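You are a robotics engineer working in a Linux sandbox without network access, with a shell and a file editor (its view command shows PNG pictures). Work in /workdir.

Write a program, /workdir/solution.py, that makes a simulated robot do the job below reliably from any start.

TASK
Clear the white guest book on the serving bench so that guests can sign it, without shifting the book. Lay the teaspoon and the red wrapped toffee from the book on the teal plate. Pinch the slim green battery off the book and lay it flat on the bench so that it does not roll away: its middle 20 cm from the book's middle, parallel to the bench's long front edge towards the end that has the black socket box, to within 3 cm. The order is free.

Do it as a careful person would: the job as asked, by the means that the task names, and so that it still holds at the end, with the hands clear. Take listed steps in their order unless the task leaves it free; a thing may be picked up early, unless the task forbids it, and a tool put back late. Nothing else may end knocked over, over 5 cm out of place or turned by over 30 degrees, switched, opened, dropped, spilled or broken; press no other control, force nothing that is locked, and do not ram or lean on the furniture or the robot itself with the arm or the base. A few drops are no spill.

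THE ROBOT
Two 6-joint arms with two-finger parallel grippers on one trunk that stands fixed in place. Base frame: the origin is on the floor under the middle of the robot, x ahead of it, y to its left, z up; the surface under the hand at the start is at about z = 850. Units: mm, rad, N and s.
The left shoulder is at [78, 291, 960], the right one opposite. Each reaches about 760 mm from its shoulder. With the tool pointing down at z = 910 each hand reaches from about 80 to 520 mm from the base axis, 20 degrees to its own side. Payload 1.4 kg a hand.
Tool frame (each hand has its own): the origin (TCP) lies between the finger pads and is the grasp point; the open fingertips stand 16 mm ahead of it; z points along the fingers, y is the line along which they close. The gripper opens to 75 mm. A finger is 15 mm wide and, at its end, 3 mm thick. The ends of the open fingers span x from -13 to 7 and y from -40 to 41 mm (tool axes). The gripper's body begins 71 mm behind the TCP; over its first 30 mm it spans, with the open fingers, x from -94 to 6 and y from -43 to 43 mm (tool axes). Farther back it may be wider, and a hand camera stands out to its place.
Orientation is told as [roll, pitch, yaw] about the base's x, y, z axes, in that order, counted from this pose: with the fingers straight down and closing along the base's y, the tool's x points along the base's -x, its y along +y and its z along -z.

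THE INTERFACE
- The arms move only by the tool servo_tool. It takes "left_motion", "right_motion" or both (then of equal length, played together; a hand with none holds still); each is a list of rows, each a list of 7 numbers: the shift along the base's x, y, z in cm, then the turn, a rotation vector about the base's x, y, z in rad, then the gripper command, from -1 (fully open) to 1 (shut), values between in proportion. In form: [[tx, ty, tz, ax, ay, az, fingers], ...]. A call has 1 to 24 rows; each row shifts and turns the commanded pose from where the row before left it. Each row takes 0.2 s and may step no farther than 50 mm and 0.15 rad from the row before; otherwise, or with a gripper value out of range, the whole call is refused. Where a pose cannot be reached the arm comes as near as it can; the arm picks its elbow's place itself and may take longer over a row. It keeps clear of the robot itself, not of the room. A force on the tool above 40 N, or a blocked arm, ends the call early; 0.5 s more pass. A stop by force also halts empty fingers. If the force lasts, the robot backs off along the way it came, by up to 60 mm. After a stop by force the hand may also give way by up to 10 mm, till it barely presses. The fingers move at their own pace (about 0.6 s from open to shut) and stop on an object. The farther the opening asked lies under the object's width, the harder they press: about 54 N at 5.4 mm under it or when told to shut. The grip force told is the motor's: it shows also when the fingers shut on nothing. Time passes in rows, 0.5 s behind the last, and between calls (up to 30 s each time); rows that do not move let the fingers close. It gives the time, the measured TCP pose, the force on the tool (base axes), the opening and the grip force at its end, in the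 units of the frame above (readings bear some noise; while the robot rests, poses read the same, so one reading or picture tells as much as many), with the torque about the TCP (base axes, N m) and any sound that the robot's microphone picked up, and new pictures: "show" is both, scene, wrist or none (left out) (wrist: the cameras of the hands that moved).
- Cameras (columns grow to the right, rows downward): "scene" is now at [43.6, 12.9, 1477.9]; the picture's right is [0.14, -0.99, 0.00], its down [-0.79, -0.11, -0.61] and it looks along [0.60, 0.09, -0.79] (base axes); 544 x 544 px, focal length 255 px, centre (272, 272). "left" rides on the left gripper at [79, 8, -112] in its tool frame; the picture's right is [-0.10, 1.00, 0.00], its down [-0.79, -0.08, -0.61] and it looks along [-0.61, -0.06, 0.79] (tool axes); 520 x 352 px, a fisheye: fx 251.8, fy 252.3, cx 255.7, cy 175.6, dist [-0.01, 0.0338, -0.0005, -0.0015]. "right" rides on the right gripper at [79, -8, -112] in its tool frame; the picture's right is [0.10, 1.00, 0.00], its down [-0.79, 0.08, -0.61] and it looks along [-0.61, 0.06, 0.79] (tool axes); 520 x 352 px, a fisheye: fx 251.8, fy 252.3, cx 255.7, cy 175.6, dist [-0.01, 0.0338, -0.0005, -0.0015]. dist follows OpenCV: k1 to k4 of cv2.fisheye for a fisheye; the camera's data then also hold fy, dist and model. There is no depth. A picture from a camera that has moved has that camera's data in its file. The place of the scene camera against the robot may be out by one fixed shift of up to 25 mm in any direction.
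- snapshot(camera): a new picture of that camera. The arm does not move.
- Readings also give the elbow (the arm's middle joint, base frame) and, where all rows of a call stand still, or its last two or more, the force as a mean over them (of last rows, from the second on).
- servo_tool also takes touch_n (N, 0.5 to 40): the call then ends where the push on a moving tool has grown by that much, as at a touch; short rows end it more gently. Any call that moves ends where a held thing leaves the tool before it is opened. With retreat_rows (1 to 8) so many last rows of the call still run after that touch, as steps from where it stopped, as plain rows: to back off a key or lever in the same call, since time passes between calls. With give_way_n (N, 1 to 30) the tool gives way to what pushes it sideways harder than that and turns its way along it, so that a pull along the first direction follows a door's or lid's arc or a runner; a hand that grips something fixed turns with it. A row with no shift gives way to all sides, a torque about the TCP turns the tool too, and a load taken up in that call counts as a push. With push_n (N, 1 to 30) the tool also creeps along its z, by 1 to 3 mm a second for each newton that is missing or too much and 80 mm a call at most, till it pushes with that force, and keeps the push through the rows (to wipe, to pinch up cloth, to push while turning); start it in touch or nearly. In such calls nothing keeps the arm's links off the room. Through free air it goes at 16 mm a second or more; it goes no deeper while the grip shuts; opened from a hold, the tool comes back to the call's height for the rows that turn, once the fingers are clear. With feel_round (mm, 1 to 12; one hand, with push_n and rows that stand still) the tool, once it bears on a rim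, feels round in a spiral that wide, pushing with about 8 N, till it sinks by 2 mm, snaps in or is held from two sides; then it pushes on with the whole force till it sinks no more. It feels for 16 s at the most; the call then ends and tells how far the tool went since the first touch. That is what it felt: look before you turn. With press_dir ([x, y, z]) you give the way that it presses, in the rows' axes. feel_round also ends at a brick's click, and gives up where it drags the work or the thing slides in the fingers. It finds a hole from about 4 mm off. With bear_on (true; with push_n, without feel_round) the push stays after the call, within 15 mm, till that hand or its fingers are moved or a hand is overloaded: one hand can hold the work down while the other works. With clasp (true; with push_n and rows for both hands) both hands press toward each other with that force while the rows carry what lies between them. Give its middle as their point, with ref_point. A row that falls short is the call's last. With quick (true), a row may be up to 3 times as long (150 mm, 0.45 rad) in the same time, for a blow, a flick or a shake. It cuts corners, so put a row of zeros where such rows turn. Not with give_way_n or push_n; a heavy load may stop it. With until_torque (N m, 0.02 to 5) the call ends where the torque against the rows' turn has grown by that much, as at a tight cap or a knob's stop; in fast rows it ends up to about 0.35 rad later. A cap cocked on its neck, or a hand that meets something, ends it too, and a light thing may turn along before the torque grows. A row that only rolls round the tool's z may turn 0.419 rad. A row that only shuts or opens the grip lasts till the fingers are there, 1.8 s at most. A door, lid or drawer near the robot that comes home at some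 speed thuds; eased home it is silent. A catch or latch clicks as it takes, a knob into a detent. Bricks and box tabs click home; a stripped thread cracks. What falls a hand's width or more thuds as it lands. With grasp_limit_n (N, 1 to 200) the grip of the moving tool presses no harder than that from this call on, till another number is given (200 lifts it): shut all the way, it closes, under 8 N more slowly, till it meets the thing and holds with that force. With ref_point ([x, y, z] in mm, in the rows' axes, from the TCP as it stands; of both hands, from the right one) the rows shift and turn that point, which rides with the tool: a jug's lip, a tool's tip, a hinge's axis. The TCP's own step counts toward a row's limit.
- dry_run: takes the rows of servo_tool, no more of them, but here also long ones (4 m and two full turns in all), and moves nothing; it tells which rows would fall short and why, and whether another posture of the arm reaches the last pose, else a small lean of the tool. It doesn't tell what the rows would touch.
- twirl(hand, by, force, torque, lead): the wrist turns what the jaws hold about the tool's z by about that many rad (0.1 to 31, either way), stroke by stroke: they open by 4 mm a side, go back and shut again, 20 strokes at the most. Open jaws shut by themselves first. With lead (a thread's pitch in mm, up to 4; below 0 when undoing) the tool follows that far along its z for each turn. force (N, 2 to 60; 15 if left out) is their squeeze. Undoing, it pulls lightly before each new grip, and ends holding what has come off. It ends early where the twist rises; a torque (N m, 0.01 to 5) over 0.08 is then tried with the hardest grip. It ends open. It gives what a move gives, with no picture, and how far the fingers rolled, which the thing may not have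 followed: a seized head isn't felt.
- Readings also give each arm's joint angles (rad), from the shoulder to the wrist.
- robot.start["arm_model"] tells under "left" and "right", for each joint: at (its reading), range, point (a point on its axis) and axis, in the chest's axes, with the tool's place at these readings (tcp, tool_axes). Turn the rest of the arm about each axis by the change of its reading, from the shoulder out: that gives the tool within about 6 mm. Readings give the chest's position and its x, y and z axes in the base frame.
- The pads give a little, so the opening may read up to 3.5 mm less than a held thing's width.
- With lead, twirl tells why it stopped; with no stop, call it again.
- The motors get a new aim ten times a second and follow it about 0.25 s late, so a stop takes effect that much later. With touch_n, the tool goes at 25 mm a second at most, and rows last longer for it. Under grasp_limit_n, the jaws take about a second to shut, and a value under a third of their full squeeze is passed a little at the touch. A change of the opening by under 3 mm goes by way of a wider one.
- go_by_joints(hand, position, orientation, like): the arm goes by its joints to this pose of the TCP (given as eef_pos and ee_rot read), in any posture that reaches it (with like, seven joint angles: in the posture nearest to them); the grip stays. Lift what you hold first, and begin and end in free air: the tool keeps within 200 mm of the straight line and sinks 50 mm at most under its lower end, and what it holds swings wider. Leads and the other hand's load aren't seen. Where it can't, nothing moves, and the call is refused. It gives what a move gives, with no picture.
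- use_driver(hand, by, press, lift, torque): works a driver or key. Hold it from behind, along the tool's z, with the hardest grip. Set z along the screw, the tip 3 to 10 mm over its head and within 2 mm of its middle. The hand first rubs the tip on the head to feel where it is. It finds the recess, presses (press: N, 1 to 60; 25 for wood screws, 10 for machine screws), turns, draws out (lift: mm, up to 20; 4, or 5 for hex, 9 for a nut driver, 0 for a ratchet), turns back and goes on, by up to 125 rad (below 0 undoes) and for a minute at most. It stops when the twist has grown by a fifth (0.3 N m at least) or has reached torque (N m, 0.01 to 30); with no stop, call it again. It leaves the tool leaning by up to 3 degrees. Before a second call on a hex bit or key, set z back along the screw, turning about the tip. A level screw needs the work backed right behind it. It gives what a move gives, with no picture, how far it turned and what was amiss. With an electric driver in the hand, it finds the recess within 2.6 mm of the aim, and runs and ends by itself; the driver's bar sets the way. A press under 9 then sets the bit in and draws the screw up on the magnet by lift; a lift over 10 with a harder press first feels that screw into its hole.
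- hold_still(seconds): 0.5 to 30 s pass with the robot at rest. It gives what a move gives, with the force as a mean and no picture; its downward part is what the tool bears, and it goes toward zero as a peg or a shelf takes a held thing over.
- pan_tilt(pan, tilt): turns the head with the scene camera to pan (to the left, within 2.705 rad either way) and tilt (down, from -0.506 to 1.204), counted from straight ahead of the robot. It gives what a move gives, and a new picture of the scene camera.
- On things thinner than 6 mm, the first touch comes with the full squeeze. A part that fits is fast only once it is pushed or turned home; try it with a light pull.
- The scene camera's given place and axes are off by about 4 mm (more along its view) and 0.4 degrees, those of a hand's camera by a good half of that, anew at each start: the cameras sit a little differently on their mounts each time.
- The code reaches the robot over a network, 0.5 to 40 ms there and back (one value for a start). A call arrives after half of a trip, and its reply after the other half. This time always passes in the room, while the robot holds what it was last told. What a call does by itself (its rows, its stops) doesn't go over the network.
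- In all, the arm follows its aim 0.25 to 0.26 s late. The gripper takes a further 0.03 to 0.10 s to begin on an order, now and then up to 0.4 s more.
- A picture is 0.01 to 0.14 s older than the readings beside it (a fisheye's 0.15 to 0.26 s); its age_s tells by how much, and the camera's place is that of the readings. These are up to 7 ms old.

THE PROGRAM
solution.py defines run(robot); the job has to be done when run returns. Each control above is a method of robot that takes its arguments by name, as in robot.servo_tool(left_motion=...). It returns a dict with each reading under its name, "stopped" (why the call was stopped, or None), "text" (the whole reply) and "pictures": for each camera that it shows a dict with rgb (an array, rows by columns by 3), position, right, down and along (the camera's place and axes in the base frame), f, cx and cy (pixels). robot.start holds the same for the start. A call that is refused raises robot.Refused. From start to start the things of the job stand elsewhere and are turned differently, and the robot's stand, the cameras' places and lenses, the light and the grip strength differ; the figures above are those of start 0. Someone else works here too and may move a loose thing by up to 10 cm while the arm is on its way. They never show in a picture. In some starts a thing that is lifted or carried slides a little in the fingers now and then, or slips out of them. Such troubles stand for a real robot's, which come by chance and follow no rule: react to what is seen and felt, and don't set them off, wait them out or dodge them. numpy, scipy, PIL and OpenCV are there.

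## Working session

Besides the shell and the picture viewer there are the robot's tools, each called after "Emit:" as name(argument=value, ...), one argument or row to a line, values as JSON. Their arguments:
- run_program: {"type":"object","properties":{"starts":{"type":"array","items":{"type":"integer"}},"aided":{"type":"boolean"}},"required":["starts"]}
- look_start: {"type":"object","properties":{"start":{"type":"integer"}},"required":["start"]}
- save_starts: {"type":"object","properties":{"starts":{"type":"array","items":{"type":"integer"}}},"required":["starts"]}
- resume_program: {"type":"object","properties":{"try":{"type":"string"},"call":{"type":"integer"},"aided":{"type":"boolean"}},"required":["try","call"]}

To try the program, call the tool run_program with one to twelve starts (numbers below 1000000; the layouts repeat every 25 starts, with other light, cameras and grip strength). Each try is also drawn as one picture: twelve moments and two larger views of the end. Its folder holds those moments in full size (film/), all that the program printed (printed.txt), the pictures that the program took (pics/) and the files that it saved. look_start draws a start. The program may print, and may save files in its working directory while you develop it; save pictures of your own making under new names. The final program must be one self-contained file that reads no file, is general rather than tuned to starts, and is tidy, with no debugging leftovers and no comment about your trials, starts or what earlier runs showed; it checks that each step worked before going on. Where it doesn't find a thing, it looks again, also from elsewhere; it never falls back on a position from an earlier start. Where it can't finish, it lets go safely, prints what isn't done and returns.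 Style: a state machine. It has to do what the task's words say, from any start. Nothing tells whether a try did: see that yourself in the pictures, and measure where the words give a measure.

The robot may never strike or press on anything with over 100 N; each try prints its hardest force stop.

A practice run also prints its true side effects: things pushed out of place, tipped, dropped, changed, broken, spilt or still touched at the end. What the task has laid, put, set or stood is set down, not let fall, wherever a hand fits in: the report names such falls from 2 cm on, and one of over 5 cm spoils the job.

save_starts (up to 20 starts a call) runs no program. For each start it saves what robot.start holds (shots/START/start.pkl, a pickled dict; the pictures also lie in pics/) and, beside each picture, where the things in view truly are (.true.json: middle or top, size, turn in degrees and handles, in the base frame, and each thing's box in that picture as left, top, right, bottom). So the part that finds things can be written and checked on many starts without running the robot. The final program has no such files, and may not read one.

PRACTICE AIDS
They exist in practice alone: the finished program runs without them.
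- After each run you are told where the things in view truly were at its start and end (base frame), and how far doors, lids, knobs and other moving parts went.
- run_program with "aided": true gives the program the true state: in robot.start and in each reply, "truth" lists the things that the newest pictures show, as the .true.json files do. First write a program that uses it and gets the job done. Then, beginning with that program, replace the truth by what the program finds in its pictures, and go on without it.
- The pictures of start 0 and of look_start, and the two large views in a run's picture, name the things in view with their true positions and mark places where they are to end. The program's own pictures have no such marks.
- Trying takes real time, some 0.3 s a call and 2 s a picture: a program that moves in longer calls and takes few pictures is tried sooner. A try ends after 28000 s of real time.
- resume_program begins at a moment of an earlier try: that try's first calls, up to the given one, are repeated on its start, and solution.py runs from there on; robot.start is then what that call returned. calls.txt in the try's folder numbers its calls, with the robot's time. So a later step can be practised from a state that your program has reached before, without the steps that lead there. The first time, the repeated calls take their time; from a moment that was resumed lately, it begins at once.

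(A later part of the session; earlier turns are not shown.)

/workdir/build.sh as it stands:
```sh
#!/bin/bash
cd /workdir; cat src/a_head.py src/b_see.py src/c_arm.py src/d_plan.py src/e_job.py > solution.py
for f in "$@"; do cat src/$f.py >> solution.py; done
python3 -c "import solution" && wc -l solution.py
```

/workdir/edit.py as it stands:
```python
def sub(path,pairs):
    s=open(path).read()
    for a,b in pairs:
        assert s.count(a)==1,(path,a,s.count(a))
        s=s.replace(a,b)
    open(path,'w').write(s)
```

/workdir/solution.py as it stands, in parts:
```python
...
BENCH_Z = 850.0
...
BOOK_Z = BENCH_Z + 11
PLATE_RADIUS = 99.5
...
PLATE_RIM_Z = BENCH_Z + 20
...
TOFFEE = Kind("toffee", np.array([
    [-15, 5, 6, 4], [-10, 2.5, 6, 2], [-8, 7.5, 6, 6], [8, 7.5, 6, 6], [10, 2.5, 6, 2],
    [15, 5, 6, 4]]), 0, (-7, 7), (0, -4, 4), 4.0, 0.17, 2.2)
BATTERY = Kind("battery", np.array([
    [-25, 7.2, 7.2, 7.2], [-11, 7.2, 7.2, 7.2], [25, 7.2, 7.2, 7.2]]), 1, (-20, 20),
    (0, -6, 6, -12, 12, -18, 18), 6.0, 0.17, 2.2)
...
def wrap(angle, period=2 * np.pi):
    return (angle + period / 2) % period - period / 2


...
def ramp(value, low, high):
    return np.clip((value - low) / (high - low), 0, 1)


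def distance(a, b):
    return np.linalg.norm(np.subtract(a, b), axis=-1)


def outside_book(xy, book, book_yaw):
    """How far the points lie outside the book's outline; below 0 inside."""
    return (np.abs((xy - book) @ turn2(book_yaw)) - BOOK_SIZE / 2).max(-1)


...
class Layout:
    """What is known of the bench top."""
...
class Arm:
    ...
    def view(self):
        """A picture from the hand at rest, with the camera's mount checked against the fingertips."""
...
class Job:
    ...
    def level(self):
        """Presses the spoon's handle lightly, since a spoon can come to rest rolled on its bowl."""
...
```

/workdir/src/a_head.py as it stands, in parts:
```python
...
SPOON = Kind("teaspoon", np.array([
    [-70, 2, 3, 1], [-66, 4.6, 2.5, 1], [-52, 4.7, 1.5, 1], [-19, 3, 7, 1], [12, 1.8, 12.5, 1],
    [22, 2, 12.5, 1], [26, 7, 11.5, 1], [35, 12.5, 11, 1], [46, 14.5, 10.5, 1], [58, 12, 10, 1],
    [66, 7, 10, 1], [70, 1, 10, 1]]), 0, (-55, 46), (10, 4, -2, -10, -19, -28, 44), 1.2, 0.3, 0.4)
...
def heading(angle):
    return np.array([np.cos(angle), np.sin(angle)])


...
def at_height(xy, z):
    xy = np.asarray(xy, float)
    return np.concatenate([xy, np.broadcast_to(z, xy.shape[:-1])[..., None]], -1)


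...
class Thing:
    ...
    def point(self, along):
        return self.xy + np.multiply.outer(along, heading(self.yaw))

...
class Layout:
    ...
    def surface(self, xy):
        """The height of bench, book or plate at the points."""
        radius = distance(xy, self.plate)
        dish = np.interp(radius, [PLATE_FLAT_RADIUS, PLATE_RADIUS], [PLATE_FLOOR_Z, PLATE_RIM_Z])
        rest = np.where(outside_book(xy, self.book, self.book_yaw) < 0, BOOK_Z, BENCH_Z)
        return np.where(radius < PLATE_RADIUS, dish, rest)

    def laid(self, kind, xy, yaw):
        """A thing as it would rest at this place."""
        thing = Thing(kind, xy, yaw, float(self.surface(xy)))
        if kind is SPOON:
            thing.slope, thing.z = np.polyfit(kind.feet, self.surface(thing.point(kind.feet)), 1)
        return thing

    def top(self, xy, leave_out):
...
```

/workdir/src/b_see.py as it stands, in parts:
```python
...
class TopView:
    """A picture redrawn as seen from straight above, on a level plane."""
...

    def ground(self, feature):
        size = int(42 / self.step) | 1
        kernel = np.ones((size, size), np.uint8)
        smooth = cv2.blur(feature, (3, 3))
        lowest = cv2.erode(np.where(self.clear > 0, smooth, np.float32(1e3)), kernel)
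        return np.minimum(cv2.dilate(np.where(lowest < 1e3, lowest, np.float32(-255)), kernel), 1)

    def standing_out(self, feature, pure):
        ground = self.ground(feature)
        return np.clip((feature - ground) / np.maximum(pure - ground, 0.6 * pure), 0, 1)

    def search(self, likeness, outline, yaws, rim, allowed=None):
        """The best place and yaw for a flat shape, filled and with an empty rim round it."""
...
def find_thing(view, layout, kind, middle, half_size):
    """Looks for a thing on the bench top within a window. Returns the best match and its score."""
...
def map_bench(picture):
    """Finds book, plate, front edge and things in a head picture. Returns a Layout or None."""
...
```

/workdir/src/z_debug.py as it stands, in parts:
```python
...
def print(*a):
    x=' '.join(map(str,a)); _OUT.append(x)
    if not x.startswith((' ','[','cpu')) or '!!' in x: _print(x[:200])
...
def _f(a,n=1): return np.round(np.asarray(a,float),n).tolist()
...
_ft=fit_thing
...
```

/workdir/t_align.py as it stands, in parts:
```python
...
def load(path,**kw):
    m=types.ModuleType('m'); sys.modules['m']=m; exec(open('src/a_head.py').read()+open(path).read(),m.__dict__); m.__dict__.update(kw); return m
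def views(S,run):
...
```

View /workdir/pics/ov.png

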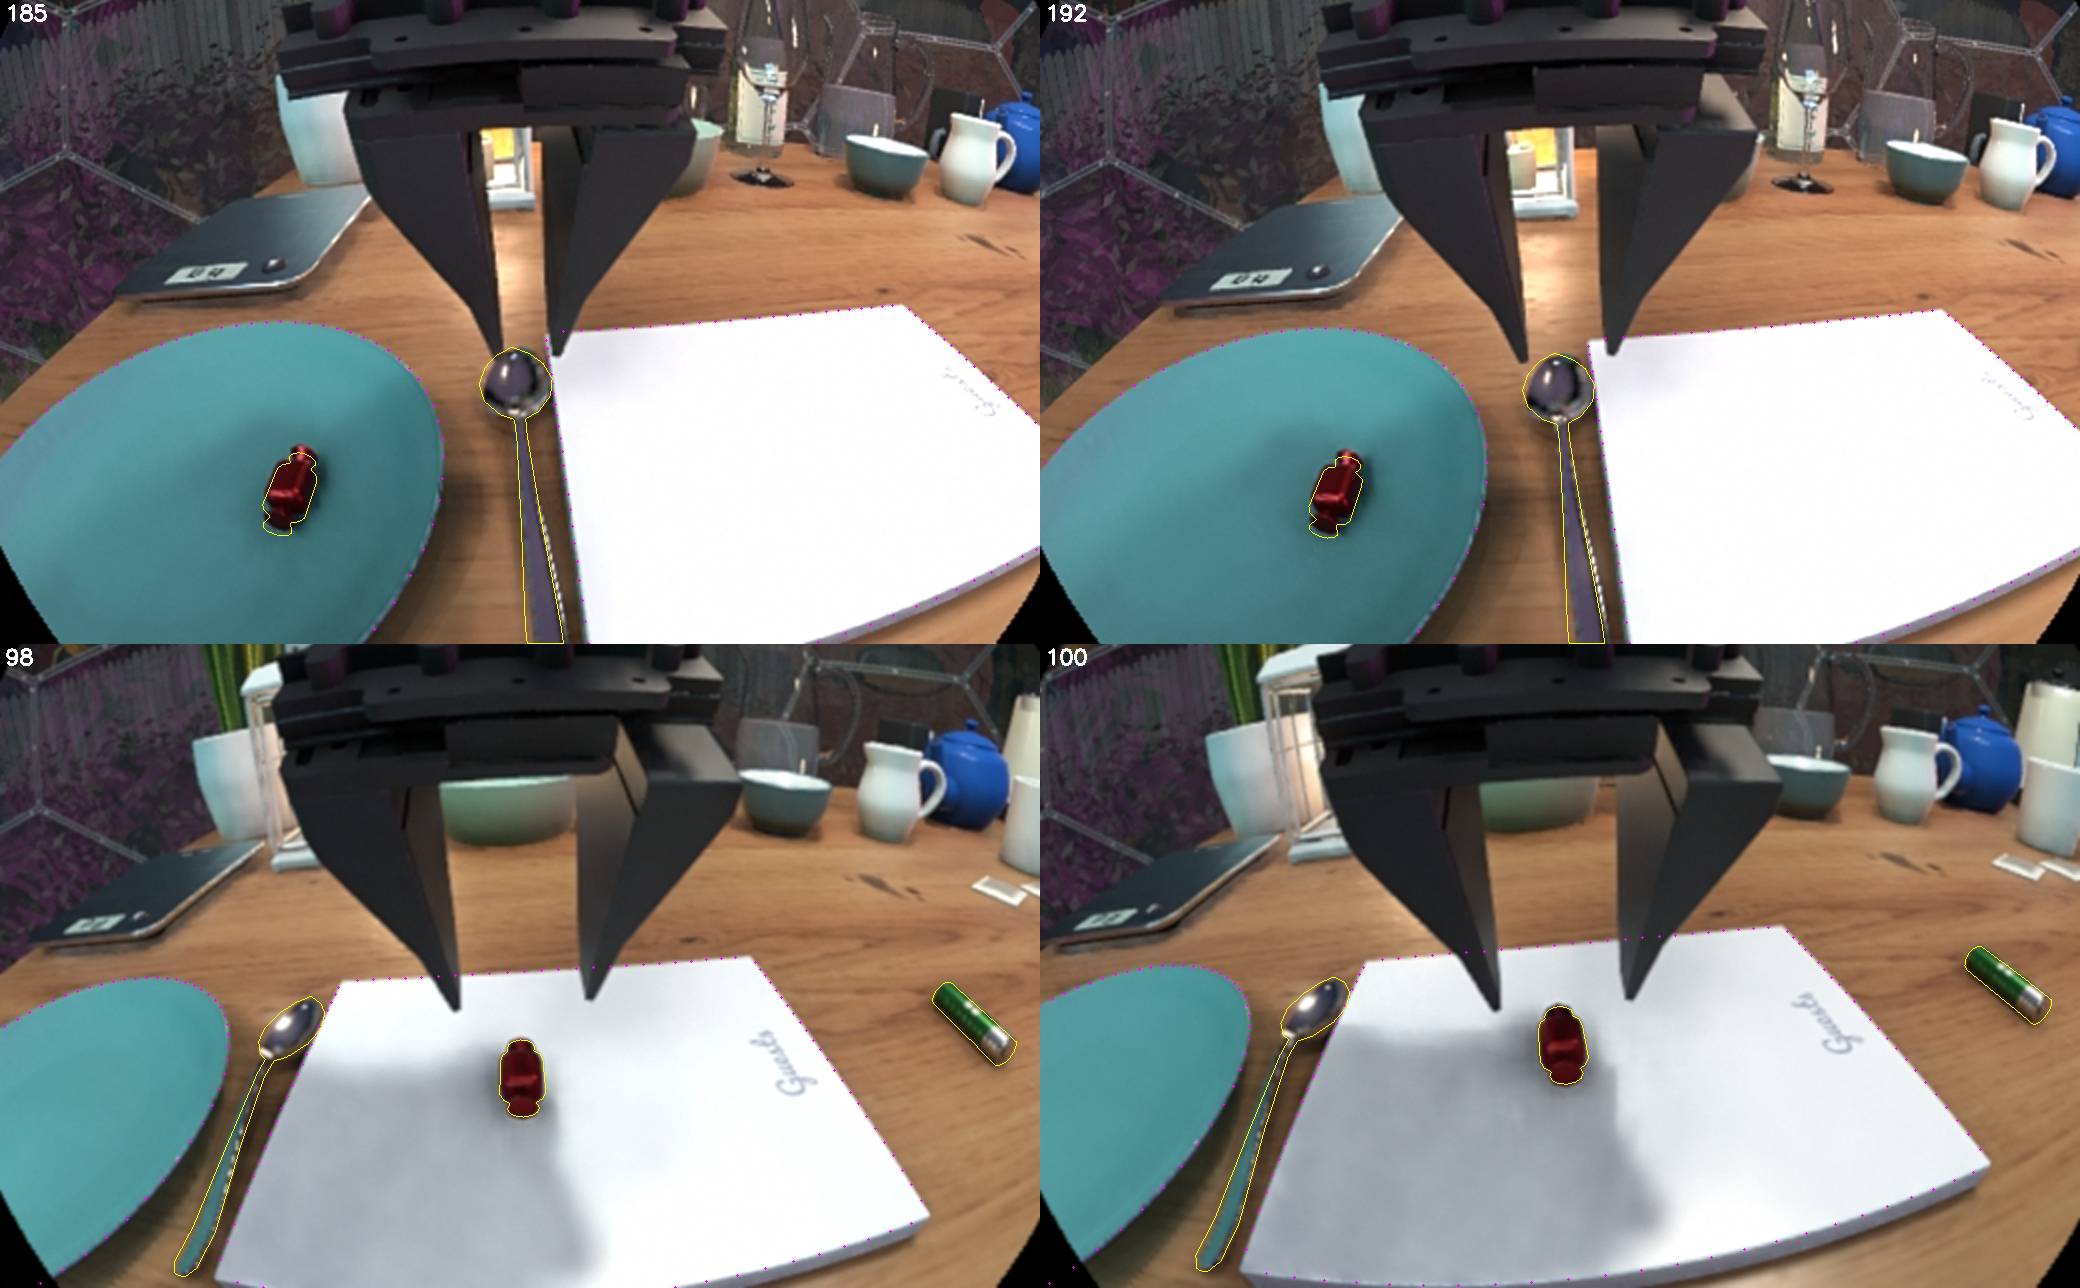

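```bash
cd /workdir && for s in 23 2; do echo == $s; grep -v -e shift -e move runs/022_start$s/trace.txt | cut -c1-330 | grep -e survey -e plan -e Not -e ': ' | tail -14; done; ls runs/022_start23/pics | tail -3; ls runs/022_start2/pics | tail -3; ls runs/022_start16/pics | tail -3
```

```text
== 23
    plan battery right along 0 aside 0 yaw 0.0 open 36.4 clear 4.0 tilt [25.0, 25.0] goal [452.4, -264.7] 0.2 cost 2.1
    survey book [452.5, -65.1] edge 0.0 134.0 bat [458.0, -276.4] -3.7 z850 s0.00 (true [462.0, -279.0, 857.0] 1 tilt 13) | tof [455.6, -64.2] -171.7 z861 s0.00 (true [455.0, -64.0, 867.0] 0 tilt 0) | tea [456.0, -9.6] -0.3 z861 s0.00 (true [455.0, -9.0, 868.0] 0 tilt 0) goal miss [3.0, 2.6]
    plan teaspoon left along 10 aside 0 yaw 0.0 open 25.8 clear 5.5 tilt [25.0, 25.0] goal [406.4, 221.4] -0.3 cost 4.4
    plan teaspoon left along 10 aside 0 yaw 0.0 open 25.8 clear 5.5 tilt [25.0, 25.0] goal [405.3, 223.1] 0.1 cost 4.5
carry: test drop
    survey book [452.5, -65.1] edge 0.0 134.0 tea [422.5, 106.5] 0.0 z850 s0.00 (true [427.0, 104.0, 857.0] 0 tilt 5) | tof [455.6, -64.2] -171.7 z861 s0.00 (true [455.0, -64.0, 867.0] 0 tilt 0) | bat [458.0, -276.4] -3.7 z850 s0.00 (true [462.0, -279.0, 857.0] 1 tilt 13) goal miss [3.0, 2.6]
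    plan toffee right along 0 aside 0 yaw -180.0 open 37.0 clear 3.3 tilt [25.0, 25.0] goal [377.4, 181.7] -123.1 cost 6.7
    plan toffee right along 0 aside 0 yaw -180.0 open 37.0 clear 3.3 tilt [25.0, 25.0] goal [376.1, 183.4] -122.9 cost 7.1
carry: test drop
    survey book [452.5, -65.0] edge 0.0 134.0 tof [377.4, 50.9] 86.7 z850 s0.00 (true [376.0, 52.0, 856.0] -101 tilt 0) | bat [458.0, -276.4] -3.7 z850 s0.00 (true [462.0, -279.0, 857.0] 1 tilt 13) | tea [422.5, 106.5] 0.0 z850 s0.00 (true [427.0, 104.0, 857.0] 0 tilt 5) goal miss [3.0, 2.6]
    plan toffee right along 0 aside 0 yaw 0.0 open 37.0 clear 3.3 tilt [29.0, 29.0] goal [377.4, 181.8] 86.7 cost 6.5
    plan toffee right along 0 aside 0 yaw 0.0 open 37.0 clear 3.3 tilt [29.0, 29.0] goal [376.7, 182.9] 78.6 cost 5.3
    survey book [452.5, -65.1] edge 0.0 134.0 tof [380.4, 168.6] 71.6 z856 s0.00 (true [379.0, 170.0, 862.0] -101 tilt 0) | bat [458.0, -276.5] -3.9 z850 s0.00 (true [462.0, -279.0, 857.0] 1 tilt 13) | tea [421.0, 105.8] -0.5 z850 s0.00 (true [427.0, 104.0, 857.0] 0 tilt 5) goal miss [3.0, 2.5]
Not done: teaspoon
== 2
    plan battery right along 0 aside 0 yaw 0.0 open 29.4 clear 4.0 tilt [25.0, 25.0] goal [538.6, -209.4] -1.6 cost 3.5
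    survey book [536.9, -9.5] edge 0.5 161.1 bat [536.3, -222.0] -4.3 z850 s0.00 (true [539.0, -224.0, 857.0] -1 tilt 13) | tof [533.0, -6.1] 0.8 z861 s0.00 (true [532.0, -6.0, 867.0] 0 tilt 0) | tea [532.3, 48.9] 0.1 z861 s0.00 (true [532.0, 49.0, 868.0] 0 tilt 0) goal miss [2.5, -1.0]
    plan teaspoon left along 10 aside 0 yaw 0.0 open 25.8 clear 5.5 tilt [25.0, 25.0] goal [482.3, 245.7] 0.1 cost 3.4
    plan teaspoon left along 10 aside 0 yaw 0.0 open 25.8 clear 5.5 tilt [25.0, 25.0] goal [481.1, 246.2] -0.8 cost 3.4
carry: test drop
    survey book [536.9, -9.4] edge 0.5 161.1 tea [498.8, 153.3] -20.3 z854 s0.00 (true [499.0, 150.0, 870.0] -15 tilt 16) | tof [533.0, -6.1] 0.8 z861 s0.00 (true [532.0, -6.0, 867.0] 0 tilt 0) | bat [536.3, -222.0] -4.3 z850 s0.00 (true [539.0, -224.0, 857.0] -1 tilt 13) goal miss [2.5, -1.0]
    plan toffee left along 0 aside 0 yaw 0.0 open 37.0 clear 3.3 tilt [33.0, 33.0] goal [516.2, 222.6] 0.8 cost 7.5
    plan toffee left along 0 aside 0 yaw 0.0 open 37.0 clear 3.3 tilt [33.0, 33.0] goal [516.2, 222.6] 0.4 cost 7.5
carry: test drop
    survey book [537.0, -10.0] edge 0.5 161.1 tof [525.3, 81.3] 1.5 z861 s0.00 (true [524.0, 80.0, 867.0] 1 tilt 0) | bat [535.5, -222.7] -4.5 z850 s0.00 (true [539.0, -224.0, 857.0] -1 tilt 13) | tea [498.9, 153.4] -19.9 z854 s0.00 (true [499.0, 150.0, 870.0] -15 tilt 16) goal miss [1.7, -1.7]
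    plan toffee left along 0 aside 0 yaw 0.0 open 37.0 clear 3.3 tilt [25.0, 25.0] goal [516.2, 222.3] 1.5 cost 2.8
    plan toffee left along 0 aside 0 yaw 0.0 open 37.0 clear 3.3 tilt [25.0, 25.0] goal [514.4, 222.4] 0.4 cost 2.7
    survey book [537.4, -9.4] edge 0.5 161.1 tof [515.3, 210.1] 0.2 z856 s0.00 (true [514.0, 212.0, 862.0] 0 tilt 0) | bat [536.4, -222.3] -4.3 z850 s0.00 (true [539.0, -224.0, 857.0] -1 tilt 13) | tea [498.8, 153.3] -19.9 z854 s0.00 (true [499.0, 150.0, 870.0] -15 tilt 16) goal miss [2.7, -1.3]
Not done: teaspoon
146_right.png
166_scene.json
166_scene.png
155_left.png
176_scene.json
176_scene.png
143_scene.png
144_scene.json
144_scene.png
```

```bash
cd /workdir && cat edit.py t_scene.py t_plan.py; grep -n "fit_thing\|likeness(" src/*.py
```

```text
def sub(path,pairs):
    s=open(path).read()
    for a,b in pairs:
        assert s.count(a)==1,(path,a,s.count(a))
        s=s.replace(a,b)
    open(path,'w').write(s)
import json,pickle,time,numpy as np
exec(open('src/a_head.py').read()+open('src/b_see.py').read())
_ft=None
N={'teaspoon':'teaspoon','toffee':'wrapped toffee','battery':'aa battery'}
_ft=fit_thing
def fit_thing(view,guess,*a,**k):
    t,s=_ft(view,guess,*a,**k); t.score=s; return t,s
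for i in range(40):
    s=pickle.load(open(f'shots/{i}/start.pkl','rb'))
    T={t['name']:t for c in ('scene','left','right') for t in json.load(open(f'shots/{i}/pics/000_{c}.true.json'))['things']}
    t0=time.time();L=map_bench(s['pictures']['scene'])
    if L is None: print(i,None); continue
    d=L.book-T['guest book']['centre'][:2]
    print(i,f'{time.time()-t0:.1f}s',d.round(0),np.degrees(L.book_yaw).round(1),'pl',(L.plate-d-T['side plate']['centre'][:2]).round(0),'edge',np.degrees(L.edge_yaw).round(1),round(L.edge_offset-d[0]-T['serving bench left end']['top'][0]),
      *[f"{k.name[:3]} {(t.xy-d-T[N[k.name]]['centre'][:2]).round(0)} {np.degrees(wrap(t.yaw)):.0f} {t.score:.2f}" for k,t in L.things.items() if N[k.name] in T])
import json,pickle,time
from solution import *
class R: pass
for i in range(25):
    r=R(); r.start=pickle.load(open(f'shots/{i}/start.pkl','rb'))
    T={t['name']:t for c in ('scene','left','right') for t in json.load(open(f'shots/{i}/pics/000_{c}.true.json'))['things']}
    xy=lambda n: np.array(T[n]['centre'][:2])
    L=Layout(xy('guest book'),0,xy('side plate')); L.edge_yaw=0; L.edge_offset=T['serving bench left end']['top'][0]-140
    for k,n in((SPOON,'teaspoon'),(TOFFEE,'wrapped toffee'),(BATTERY,'aa battery')): L.things[k]=Thing(k,xy(n),0,861.)
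    arms=[Arm(r,s) for s in('left','right')]; out=[]
    for k in KINDS:
        t0=time.time(); t=plan_transfer(L,arms,L.things[k])
        if not t: out.append('NONE'); continue
        out.append(f"{t.arm.side[0]} a{t.grip.along} y{np.degrees(wrap(t.grip.yaw)):.0f} t{np.degrees(t.grip.tilt):.0f}/{np.degrees(t.goal_tilt):.0f} g{(t.goal.xy-(L.battery_goal() if k is BATTERY else L.plate)).round()} {np.degrees(t.goal.yaw):.0f} c{t.cost:.0f} {time.time()-t0:.1f}s"); L.things[k]=t.goal
    print(i,' | '.join(out))
src/b_see.py:147:    def likeness(self, kind):
src/b_see.py:161:        coloured = np.maximum(ramp(greyness, 0.1, 0.5) * self.likeness(TOFFEE), self.likeness(BATTERY))
src/b_see.py:315:def fit_thing(view, guess):
src/b_see.py:320:    likeness = top.likeness(kind)
src/b_see.py:383:    score, xy, yaw = top.search(top.likeness(kind), outline, yaws, 8, allowed)
src/b_see.py:396:        thing, score = fit_thing(view, guess)
src/z_debug.py:51:_ft=fit_thing
src/z_debug.py:52:def fit_thing(view,guess,*a,**k):
```

```bash
cd /workdir && rm -rf src_v23 && cp -r src src_v23 && python3 - <<'E'
from edit import sub
sub('src/b_see.py',[
('''    def likeness(self, kind):
        """From 0 to 1, how far each cell stands out from its ground in a thing's colour."""
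''','''    def hits(self, z):
        """Where the ray through each cell meets another level."""
        origin = self.view.origin
        return origin[:2] + (self.xy - origin[:2]) * (z - origin[2]) / (self.z - origin[2])

    def likeness(self, kind, layout):
        """From 0 to 1, how far each cell stands out from its ground in a thing's colour."""
'''),
('''        coloured = np.maximum(ramp(greyness, 0.1, 0.5) * self.likeness(TOFFEE), self.likeness(BATTERY))
        return np.maximum(dark, grey) * ramp(coloured, 0.6, 0.35)
''','''        coloured = np.maximum(ramp(greyness, 0.1, 0.5) * self.likeness(TOFFEE, layout),
                              self.likeness(BATTERY, layout))
        off_top, off_foot = (outside_book(self.hits(z), layout.book, layout.book_yaw) for z in (BOOK_Z, BENCH_Z))
        off_either = np.minimum(off_top, distance(self.hits(PLATE_RIM_Z), layout.plate) - PLATE_RADIUS)
        on_wood = np.minimum(off_either, off_foot) > 2 * self.step
        unlike_wood = ramp((blue + 8) / (red + 8), 0.62, 0.9)
        metal = np.select([on_wood, off_either < -2 * self.step], [unlike_wood, np.maximum(dark, grey)], 0.2)
        return (metal * ramp(coloured, 0.6, 0.35)).astype(np.float32)
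'''),
('def fit_thing(view, guess):','def fit_thing(view, layout, guess):'),
('likeness = top.likeness(kind)','likeness = top.likeness(kind, layout)'),
('top.search(top.likeness(kind), outline','top.search(top.likeness(kind, layout), outline'),
('fit_thing(view, guess)\n','fit_thing(view, layout, guess)\n'),
])
sub('src/z_debug.py',[('''def fit_thing(view,guess,*a,**k):
    t,s=_ft(view,guess,*a,**k)''','''def fit_thing(view,*a,**k):
    t,s=_ft(view,*a,**k)''')])
E
./build.sh
cat > t_like.py <<'E'
"""t_like.py run:n ... : spoon likeness in top views"""
import sys,pickle,numpy as np,cv2
import solution as S
from t_align import views
tiles=[]
for a in sys.argv[1:]:
    run,n=a.split(':'); run='runs/'+run
    if n.startswith('s'):
        d=pickle.load(open(run+'/log.pkl','rb')); rep=[r[2] for r in d['log'] if 'scene' in r[2].get('pictures',{})][int(n[1:])]
        cap=[]; _f=S.find_thing
        def f(view,*a): cap.append(view); return _f(view,*a)
        S.find_thing=f; L=S.map_bench(rep['pictures']['scene']); S.find_thing=_f; v=cap[0]; T={t['name']:t for t in d['start']['truth']+rep['truth']}
    else:
        e,v,T,side,rep=[x for x in views(S,run) if x[0]['n']==int(n)][0]
        st=e['state']; L=S.Layout(st[6:8],st[8],st[9:]); L.edge_yaw,L.edge_offset=e['edge']
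    xy=np.array(T['teaspoon']['centre'][:2])+L.book-T['guest book']['centre'][:2]
    top=S.TopView(v,xy,115,858,0.5 if isinstance(v,S.HandView) else 1.0); lk=top.likeness(S.SPOON,L)*top.clear
    t,sc=S.find_thing(v,L,S.SPOON,xy,200)
    print(a,None if t is None else ((t.xy-xy).round(1),np.degrees(S.wrap(t.yaw)).round(1),T['teaspoon']['yaw'],round(t.z),round(t.slope,2),T['teaspoon']['centre'][2],round(sc,2)))
    im=np.vstack([top.rgb,np.dstack([lk*255]*3)]).astype(np.uint8); tiles.append(cv2.resize(im,(330,660)))
cv2.imwrite('pics/ov.png',np.hstack(tiles)[...,::-1])
E
python3 t_like.py 022_start21:185 022_start16:98 022_start16:s-2 022_start21:s-1 022_start23:s-1 022_start2:s-1
```

```text
1306 solution.py
022_start21:185 (array([-0.5, -0.1]), np.float64(3.2), 2.0, 850, np.float64(-0.0), 857.0, np.float32(0.8))
022_start16:98 (array([0.8, 0.8]), np.float64(-0.9), -2.0, 850, np.float64(-0.0), 857.0, np.float32(0.68))
022_start16:s-2 (array([0. , 0.4]), np.float64(-1.8), -2.0, 850, np.float64(-0.0), 857.0, np.float32(0.57))
022_start21:s-1 (array([-1.5, -1.7]), np.float64(3.5), 2.0, 850, np.float64(-0.0), 857.0, np.float32(0.59))
022_start23:s-1 (array([-1.2,  0.4]), np.float64(-2.0), 0.0, 850, np.float64(-0.0), 857.0, np.float32(0.39))
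022_start2:s-1 (array([166.5, 130.4]), np.float64(2.0), -15.0, 850, np.float64(-0.0), 870.0, np.float32(0.12))
```

View /workdir/pics/ov.png

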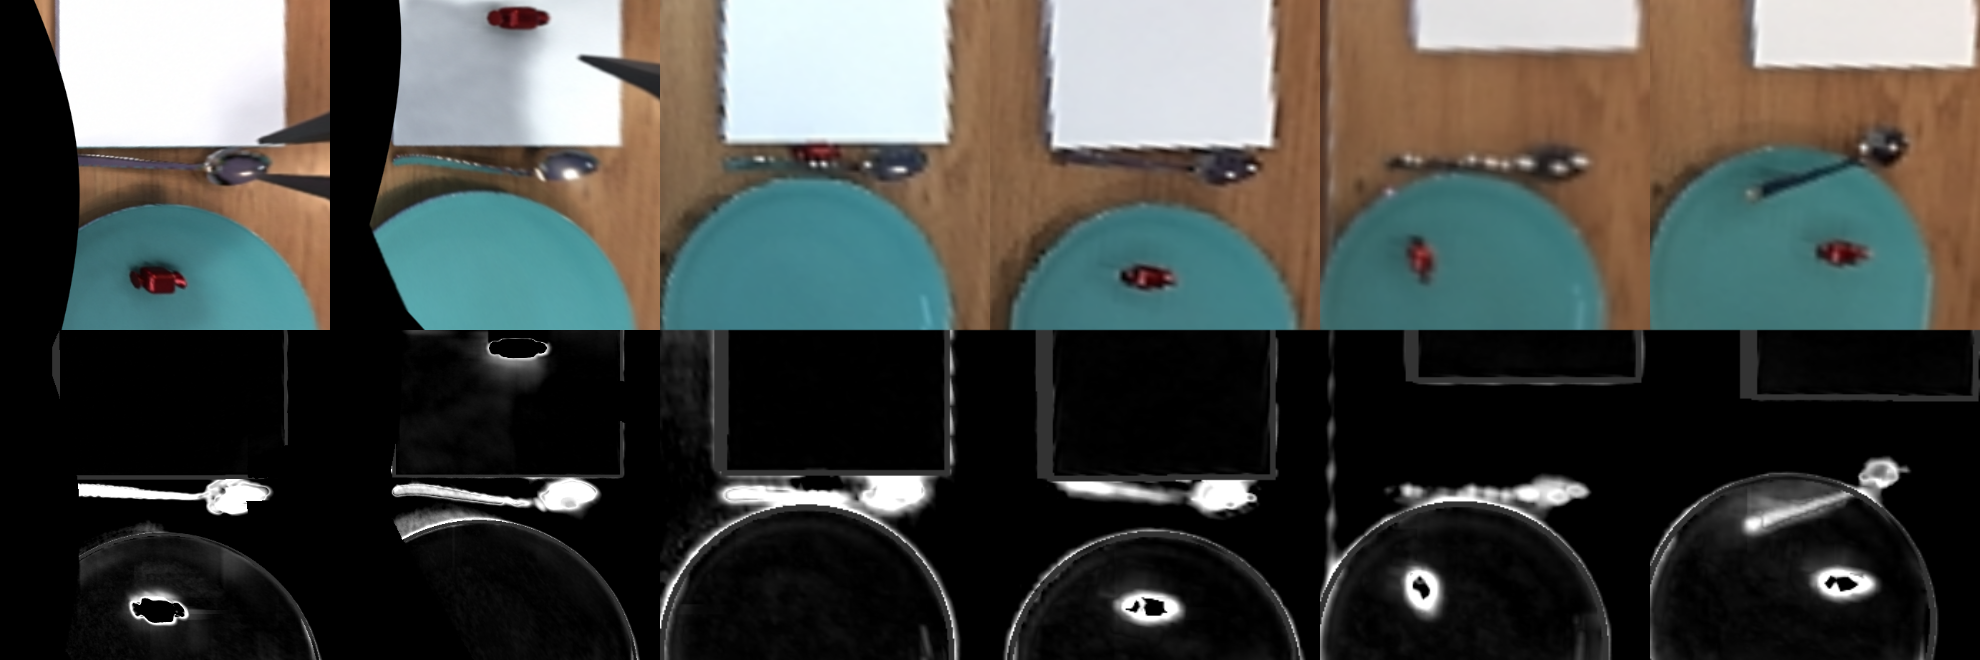

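```bash
cd /workdir && python3 - <<'E'
s=open('src/b_see.py').read()
a=s.index('    def likeness(self, kind, layout):'); b=s.index('    def ground(self, feature):')
s=s[:a]+'''    def likeness(self, kind, layout):
        """From 0 to 1, how far each cell stands out from its ground in a thing's colour."""
        red, green, blue = np.moveaxis(self.rgb, -1, 0)
        other = np.maximum(red, blue)
        if kind is TOFFEE:
            return self.standing_out((red - green) / (red + green + 10), 0.55)
        if kind is BATTERY:
            return self.standing_out((green - other) / (green + other + 10), 0.2)
        return self.metal(layout)

    def metal(self, layout):
        """Metal mirrors the room: it is dark on the book, dark or grey on the plate, cold on the wood."""
        red, green, blue = np.moveaxis(self.rgb, -1, 0)
        ground = -self.ground(-green)
        dark = np.clip((ground - green) / (0.7 * ground + 10), 0, 1)
        warmth = (red - green) / (red + green + 10)
        teal = self.ground(warmth)
        grey = ramp(teal, -0.15, -0.25) * np.clip((teal - warmth) / (0.75 * teal - 1e-3), 0, 1)
        off_top, off_foot = (outside_book(self.hits(z), layout.book, layout.book_yaw) for z in (BOOK_Z, BENCH_Z))
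        off_tops = np.minimum(off_top, distance(self.hits(PLATE_RIM_Z), layout.plate) - PLATE_RADIUS)
        blur = 1.6 * distance(at_height(self.xy, self.z), self.view.origin) / self.view.picture["f"]
        on_wood = np.minimum(off_tops, off_foot) > blur
        coldness = (blue + 8) / (red + 8)
        wood = on_wood & (self.clear > 0) & (coldness < 0.7)
        cold = ramp(coldness / (np.median(coldness[wood]) if wood.any() else 0.5), 1.25, 1.9)
        metal = np.select([on_wood, off_tops < -blur / 2], [cold, np.maximum(dark, grey)], np.float32(0.2))
        coloured = np.maximum(ramp(warmth, 0.1, 0.5) * self.likeness(TOFFEE, layout), self.likeness(BATTERY, layout))
        return metal * ramp(coloured, 0.6, 0.35)

'''+s[b:]
open('src/b_see.py','w').write(s)
from edit import sub
sub('src/a_head.py',[('''        """A thing as it would rest at this place."""
        thing = Thing(kind, xy, yaw, float(self.surface(xy)))
        if kind is SPOON:
            thing.slope, thing.z = np.polyfit(kind.feet, self.surface(thing.point(kind.feet)), 1)
        return thing
''','''        """A thing as it would rest at this place: with its middle as low as it can be."""
        along, _, middle, high = kind.stations.T
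        places, slopes = np.linspace(along[0], along[-1], 29), np.linspace(-0.4, 0.4, 81)
        from_feet = np.abs(places[:, None] - kind.feet).min(1)
        underside = np.minimum(np.interp(places, along, middle - high), from_feet ** 2 / 60)
        least = self.surface(xy + np.outer(places, heading(yaw))) - underside
        heights = (least - np.outer(slopes, places)).max(1)
        best = np.argmin(heights + np.abs(slopes))
        return Thing(kind, xy, yaw, heights[best], slopes[best])
''')])
E
./build.sh; python3 t_like.py 022_start21:185 022_start16:98 022_start16:s-2 022_start21:s-1 022_start23:s-1 022_start2:s-1
```

```text
1316 solution.py
022_start21:185 (array([0.2, 0. ]), np.float64(3.5), 2.0, 850, np.float64(0.0), 857.0, np.float32(0.72))
022_start16:98 (array([1. , 1.1]), np.float64(-0.8), -2.0, 850, np.float64(0.0), 857.0, np.float32(0.58))
022_start16:s-2 (array([-0.2, -0.5]), np.float64(-2.3), -2.0, 850, np.float64(0.0), 857.0, np.float32(0.5))
022_start21:s-1 (array([-2. , -2.2]), np.float64(1.5), 2.0, 850, np.float64(0.0), 857.0, np.float32(0.37))
022_start23:s-1 (array([182.4, 135.2]), np.float64(52.7), 0.0, 850, np.float64(0.0), 857.0, np.float32(0.16))
022_start2:s-1 (array([208.4, 131.5]), np.float64(1.6), -15.0, 850, np.float64(0.0), 870.0, np.float32(0.1))
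```

View /workdir/pics/ov.png

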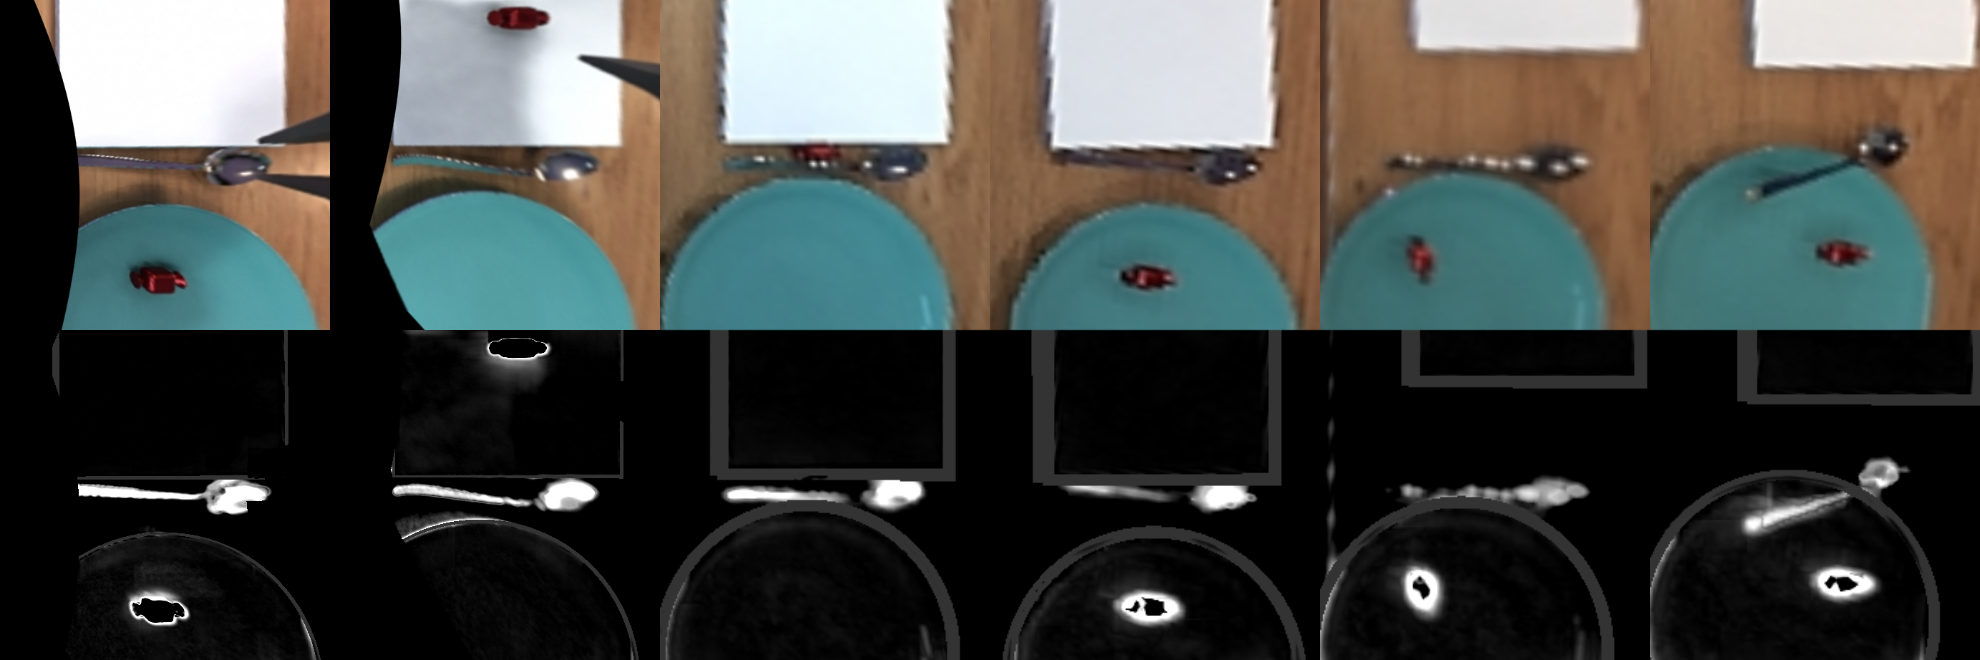

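```bash
cd /workdir && python3 - <<'E'
from edit import sub
sub('src/b_see.py',[('''        cold = ramp(coldness / (np.median(coldness[wood]) if wood.any() else 0.5), 1.25, 1.9)
        metal = np.select([on_wood, off_tops < -blur / 2], [cold, np.maximum(dark, grey)], np.float32(0.2))
''','''        cold = on_wood * ramp(coldness / (np.median(coldness[wood]) if wood.any() else 0.5), 1.2, 1.7)
        metal = np.select([on_wood, off_tops < -blur / 2],
                          [self.standing_out(cold, 1), np.maximum(dark, grey)], np.float32(0.2))
''')])
E
./build.sh; python3 t_like.py 022_start21:185 022_start16:98 022_start16:s-2 022_start21:s-1 022_start23:s-1 022_start2:s-1; python3 t_scene.py 2>&1 | sed 's/.*edge//' | cut -c1-130
```

```text
1317 solution.py
022_start21:185 (array([0., 0.]), np.float64(3.3), 2.0, 850, np.float64(0.0), 857.0, np.float32(0.79))
022_start16:98 (array([0.5, 0.8]), np.float64(-1.0), -2.0, 850, np.float64(0.0), 857.0, np.float32(0.65))
022_start16:s-2 (array([0.8, 0.4]), np.float64(-1.6), -2.0, 850, np.float64(0.0), 857.0, np.float32(0.6))
022_start21:s-1 (array([-1.8, -1.4]), np.float64(2.3), 2.0, 850, np.float64(0.0), 857.0, np.float32(0.48))
022_start23:s-1 (array([-1., -1.]), np.float64(-0.9), 0.0, 850, np.float64(0.0), 857.0, np.float32(0.43))
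022_start2:s-1 (array([-4.4,  2.7]), np.float64(-22.1), -15.0, 858, np.float64(-0.01), 870.0, np.float32(0.35))
0 None
 0.5 -141 bat [2. 0.] -1 0.58 tea [-2.  0.] -0 0.70 tof [ 1. -0.] -3 0.57
 0.5 -139 bat [4. 1.] 0 0.44 tea [-1. -0.] 0 0.64 tof [ 0. -0.] 3 0.45
 0.5 -139 bat [ 3. -0.] 1 0.53 tea [-1. -0.] -0 0.66 tof [1. 0.] 3 0.56
 0.0 -140 bat [1. 0.] -0 0.49 tea [-1.  0.] -0 0.62 tof [0. 0.] 1 0.42
 0.5 -139 bat [ 3. -0.] 0 0.46 tea [-1. -0.] 0 0.68 tof [ 1. -1.] -4 0.45
6 None
 0.5 -140 bat [2. 1.] 0 0.52 tea [-0.  0.] 0 0.69 tof [ 1. -0.] 1 0.55
 0.5 -140 tea [-0.  0.] -0 0.63 tof [ 1. -0.] -2 0.54
 0.0 -140 bat [1. 1.] -1 0.35 tea [-1. -0.] -0 0.62 tof [ 1. -0.] 180 0.33
 0.5 -140 bat [ 1. -0.] 0 0.44 tea [-1. -0.] 1 0.67 tof [0. 0.] 0 0.38
11 None
12 None
13 None
14 None
15 None
 0.0 -140 bat [2. 0.] 0 0.47 tea [-1.  0.] 0 0.70 tof [ 2. -1.] -179 0.41
 -0.5 -140 bat [4. 0.] -1 0.35 tea [ 0. -1.] -1 0.59 tof [ 1. -1.] 177 0.39
 0.0 -140 bat [-3.  0.] 0 0.66 tea [-0.  0.] -1 0.69 tof [ 0. -0.] -1 0.59
19 None
 -0.5 -140 bat [-4. -0.] -1 0.60 tea [-0. -0.] -0 0.70 tof [ 1. -0.] 1 0.44
 0.0 -139 bat [1. 0.] 0 0.51 tea [-0. -0.] -0 0.68 tof [ 1. -1.] -2 0.56
 0.5 -141 bat [2. 1.] -0 0.46 tea [-1. -0.] -0 0.63 tof [-1. -0.] -180 0.38
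 0.5 -141 bat [ 0. -1.] -1 0.35 tea [-1. -1.] -0 0.61 tof [ 1. -1.] 179 0.36
 0.0 -141 bat [ 58. 137.] 87 0.18 tea [-1.  0.] 0 0.65 tof [-0. -0.] 8 0.39
25 None
 0.0 -140 bat [1. 0.] -5 0.34 tea [-2. -1.] -0 0.57 tof [1. 0.] -8 0.31
27 None
 0.5 -139 bat [-4. -1.] 7 0.39 tea [-1. -0.] 0 0.60 tof [ 2. -0.] -11 0.23
 0.0 -141 bat [ 3. -1.] -0 0.60 tea [-0. -0.] -1 0.70 tof [ 0. -0.] 0 0.52
 0.0 -139 bat [2. 0.] -1 0.38 tea [-1. -0.] -0 0.64
31 None
32 None
33 None
 0.5 -141 bat [3. 0.] -1 0.23 tea [-2. -1.] 0 0.52 tof [-1. -0.] -180 0.29
 0.0 -139 bat [2. 0.] 0 0.44 tea [-0. -0.] -0 0.62 tof [-1.  0.] 176 0.39
 -0.5 -140 bat [-1.  1.] 0 0.35 tea [ 1. -1.] -0 0.56 tof [ 2. -0.] -175 0.28
 0.0 -139 bat [1. 0.] 0 0.46 tea [-0. -1.] -1 0.58 tof [-1. -0.] -179 0.40
38 None
 0.0 -140 bat [ 1. -3.] 9 0.33 tea [-1. -1.] -1 0.60 tof [ 2. -1.] 2 0.34
```

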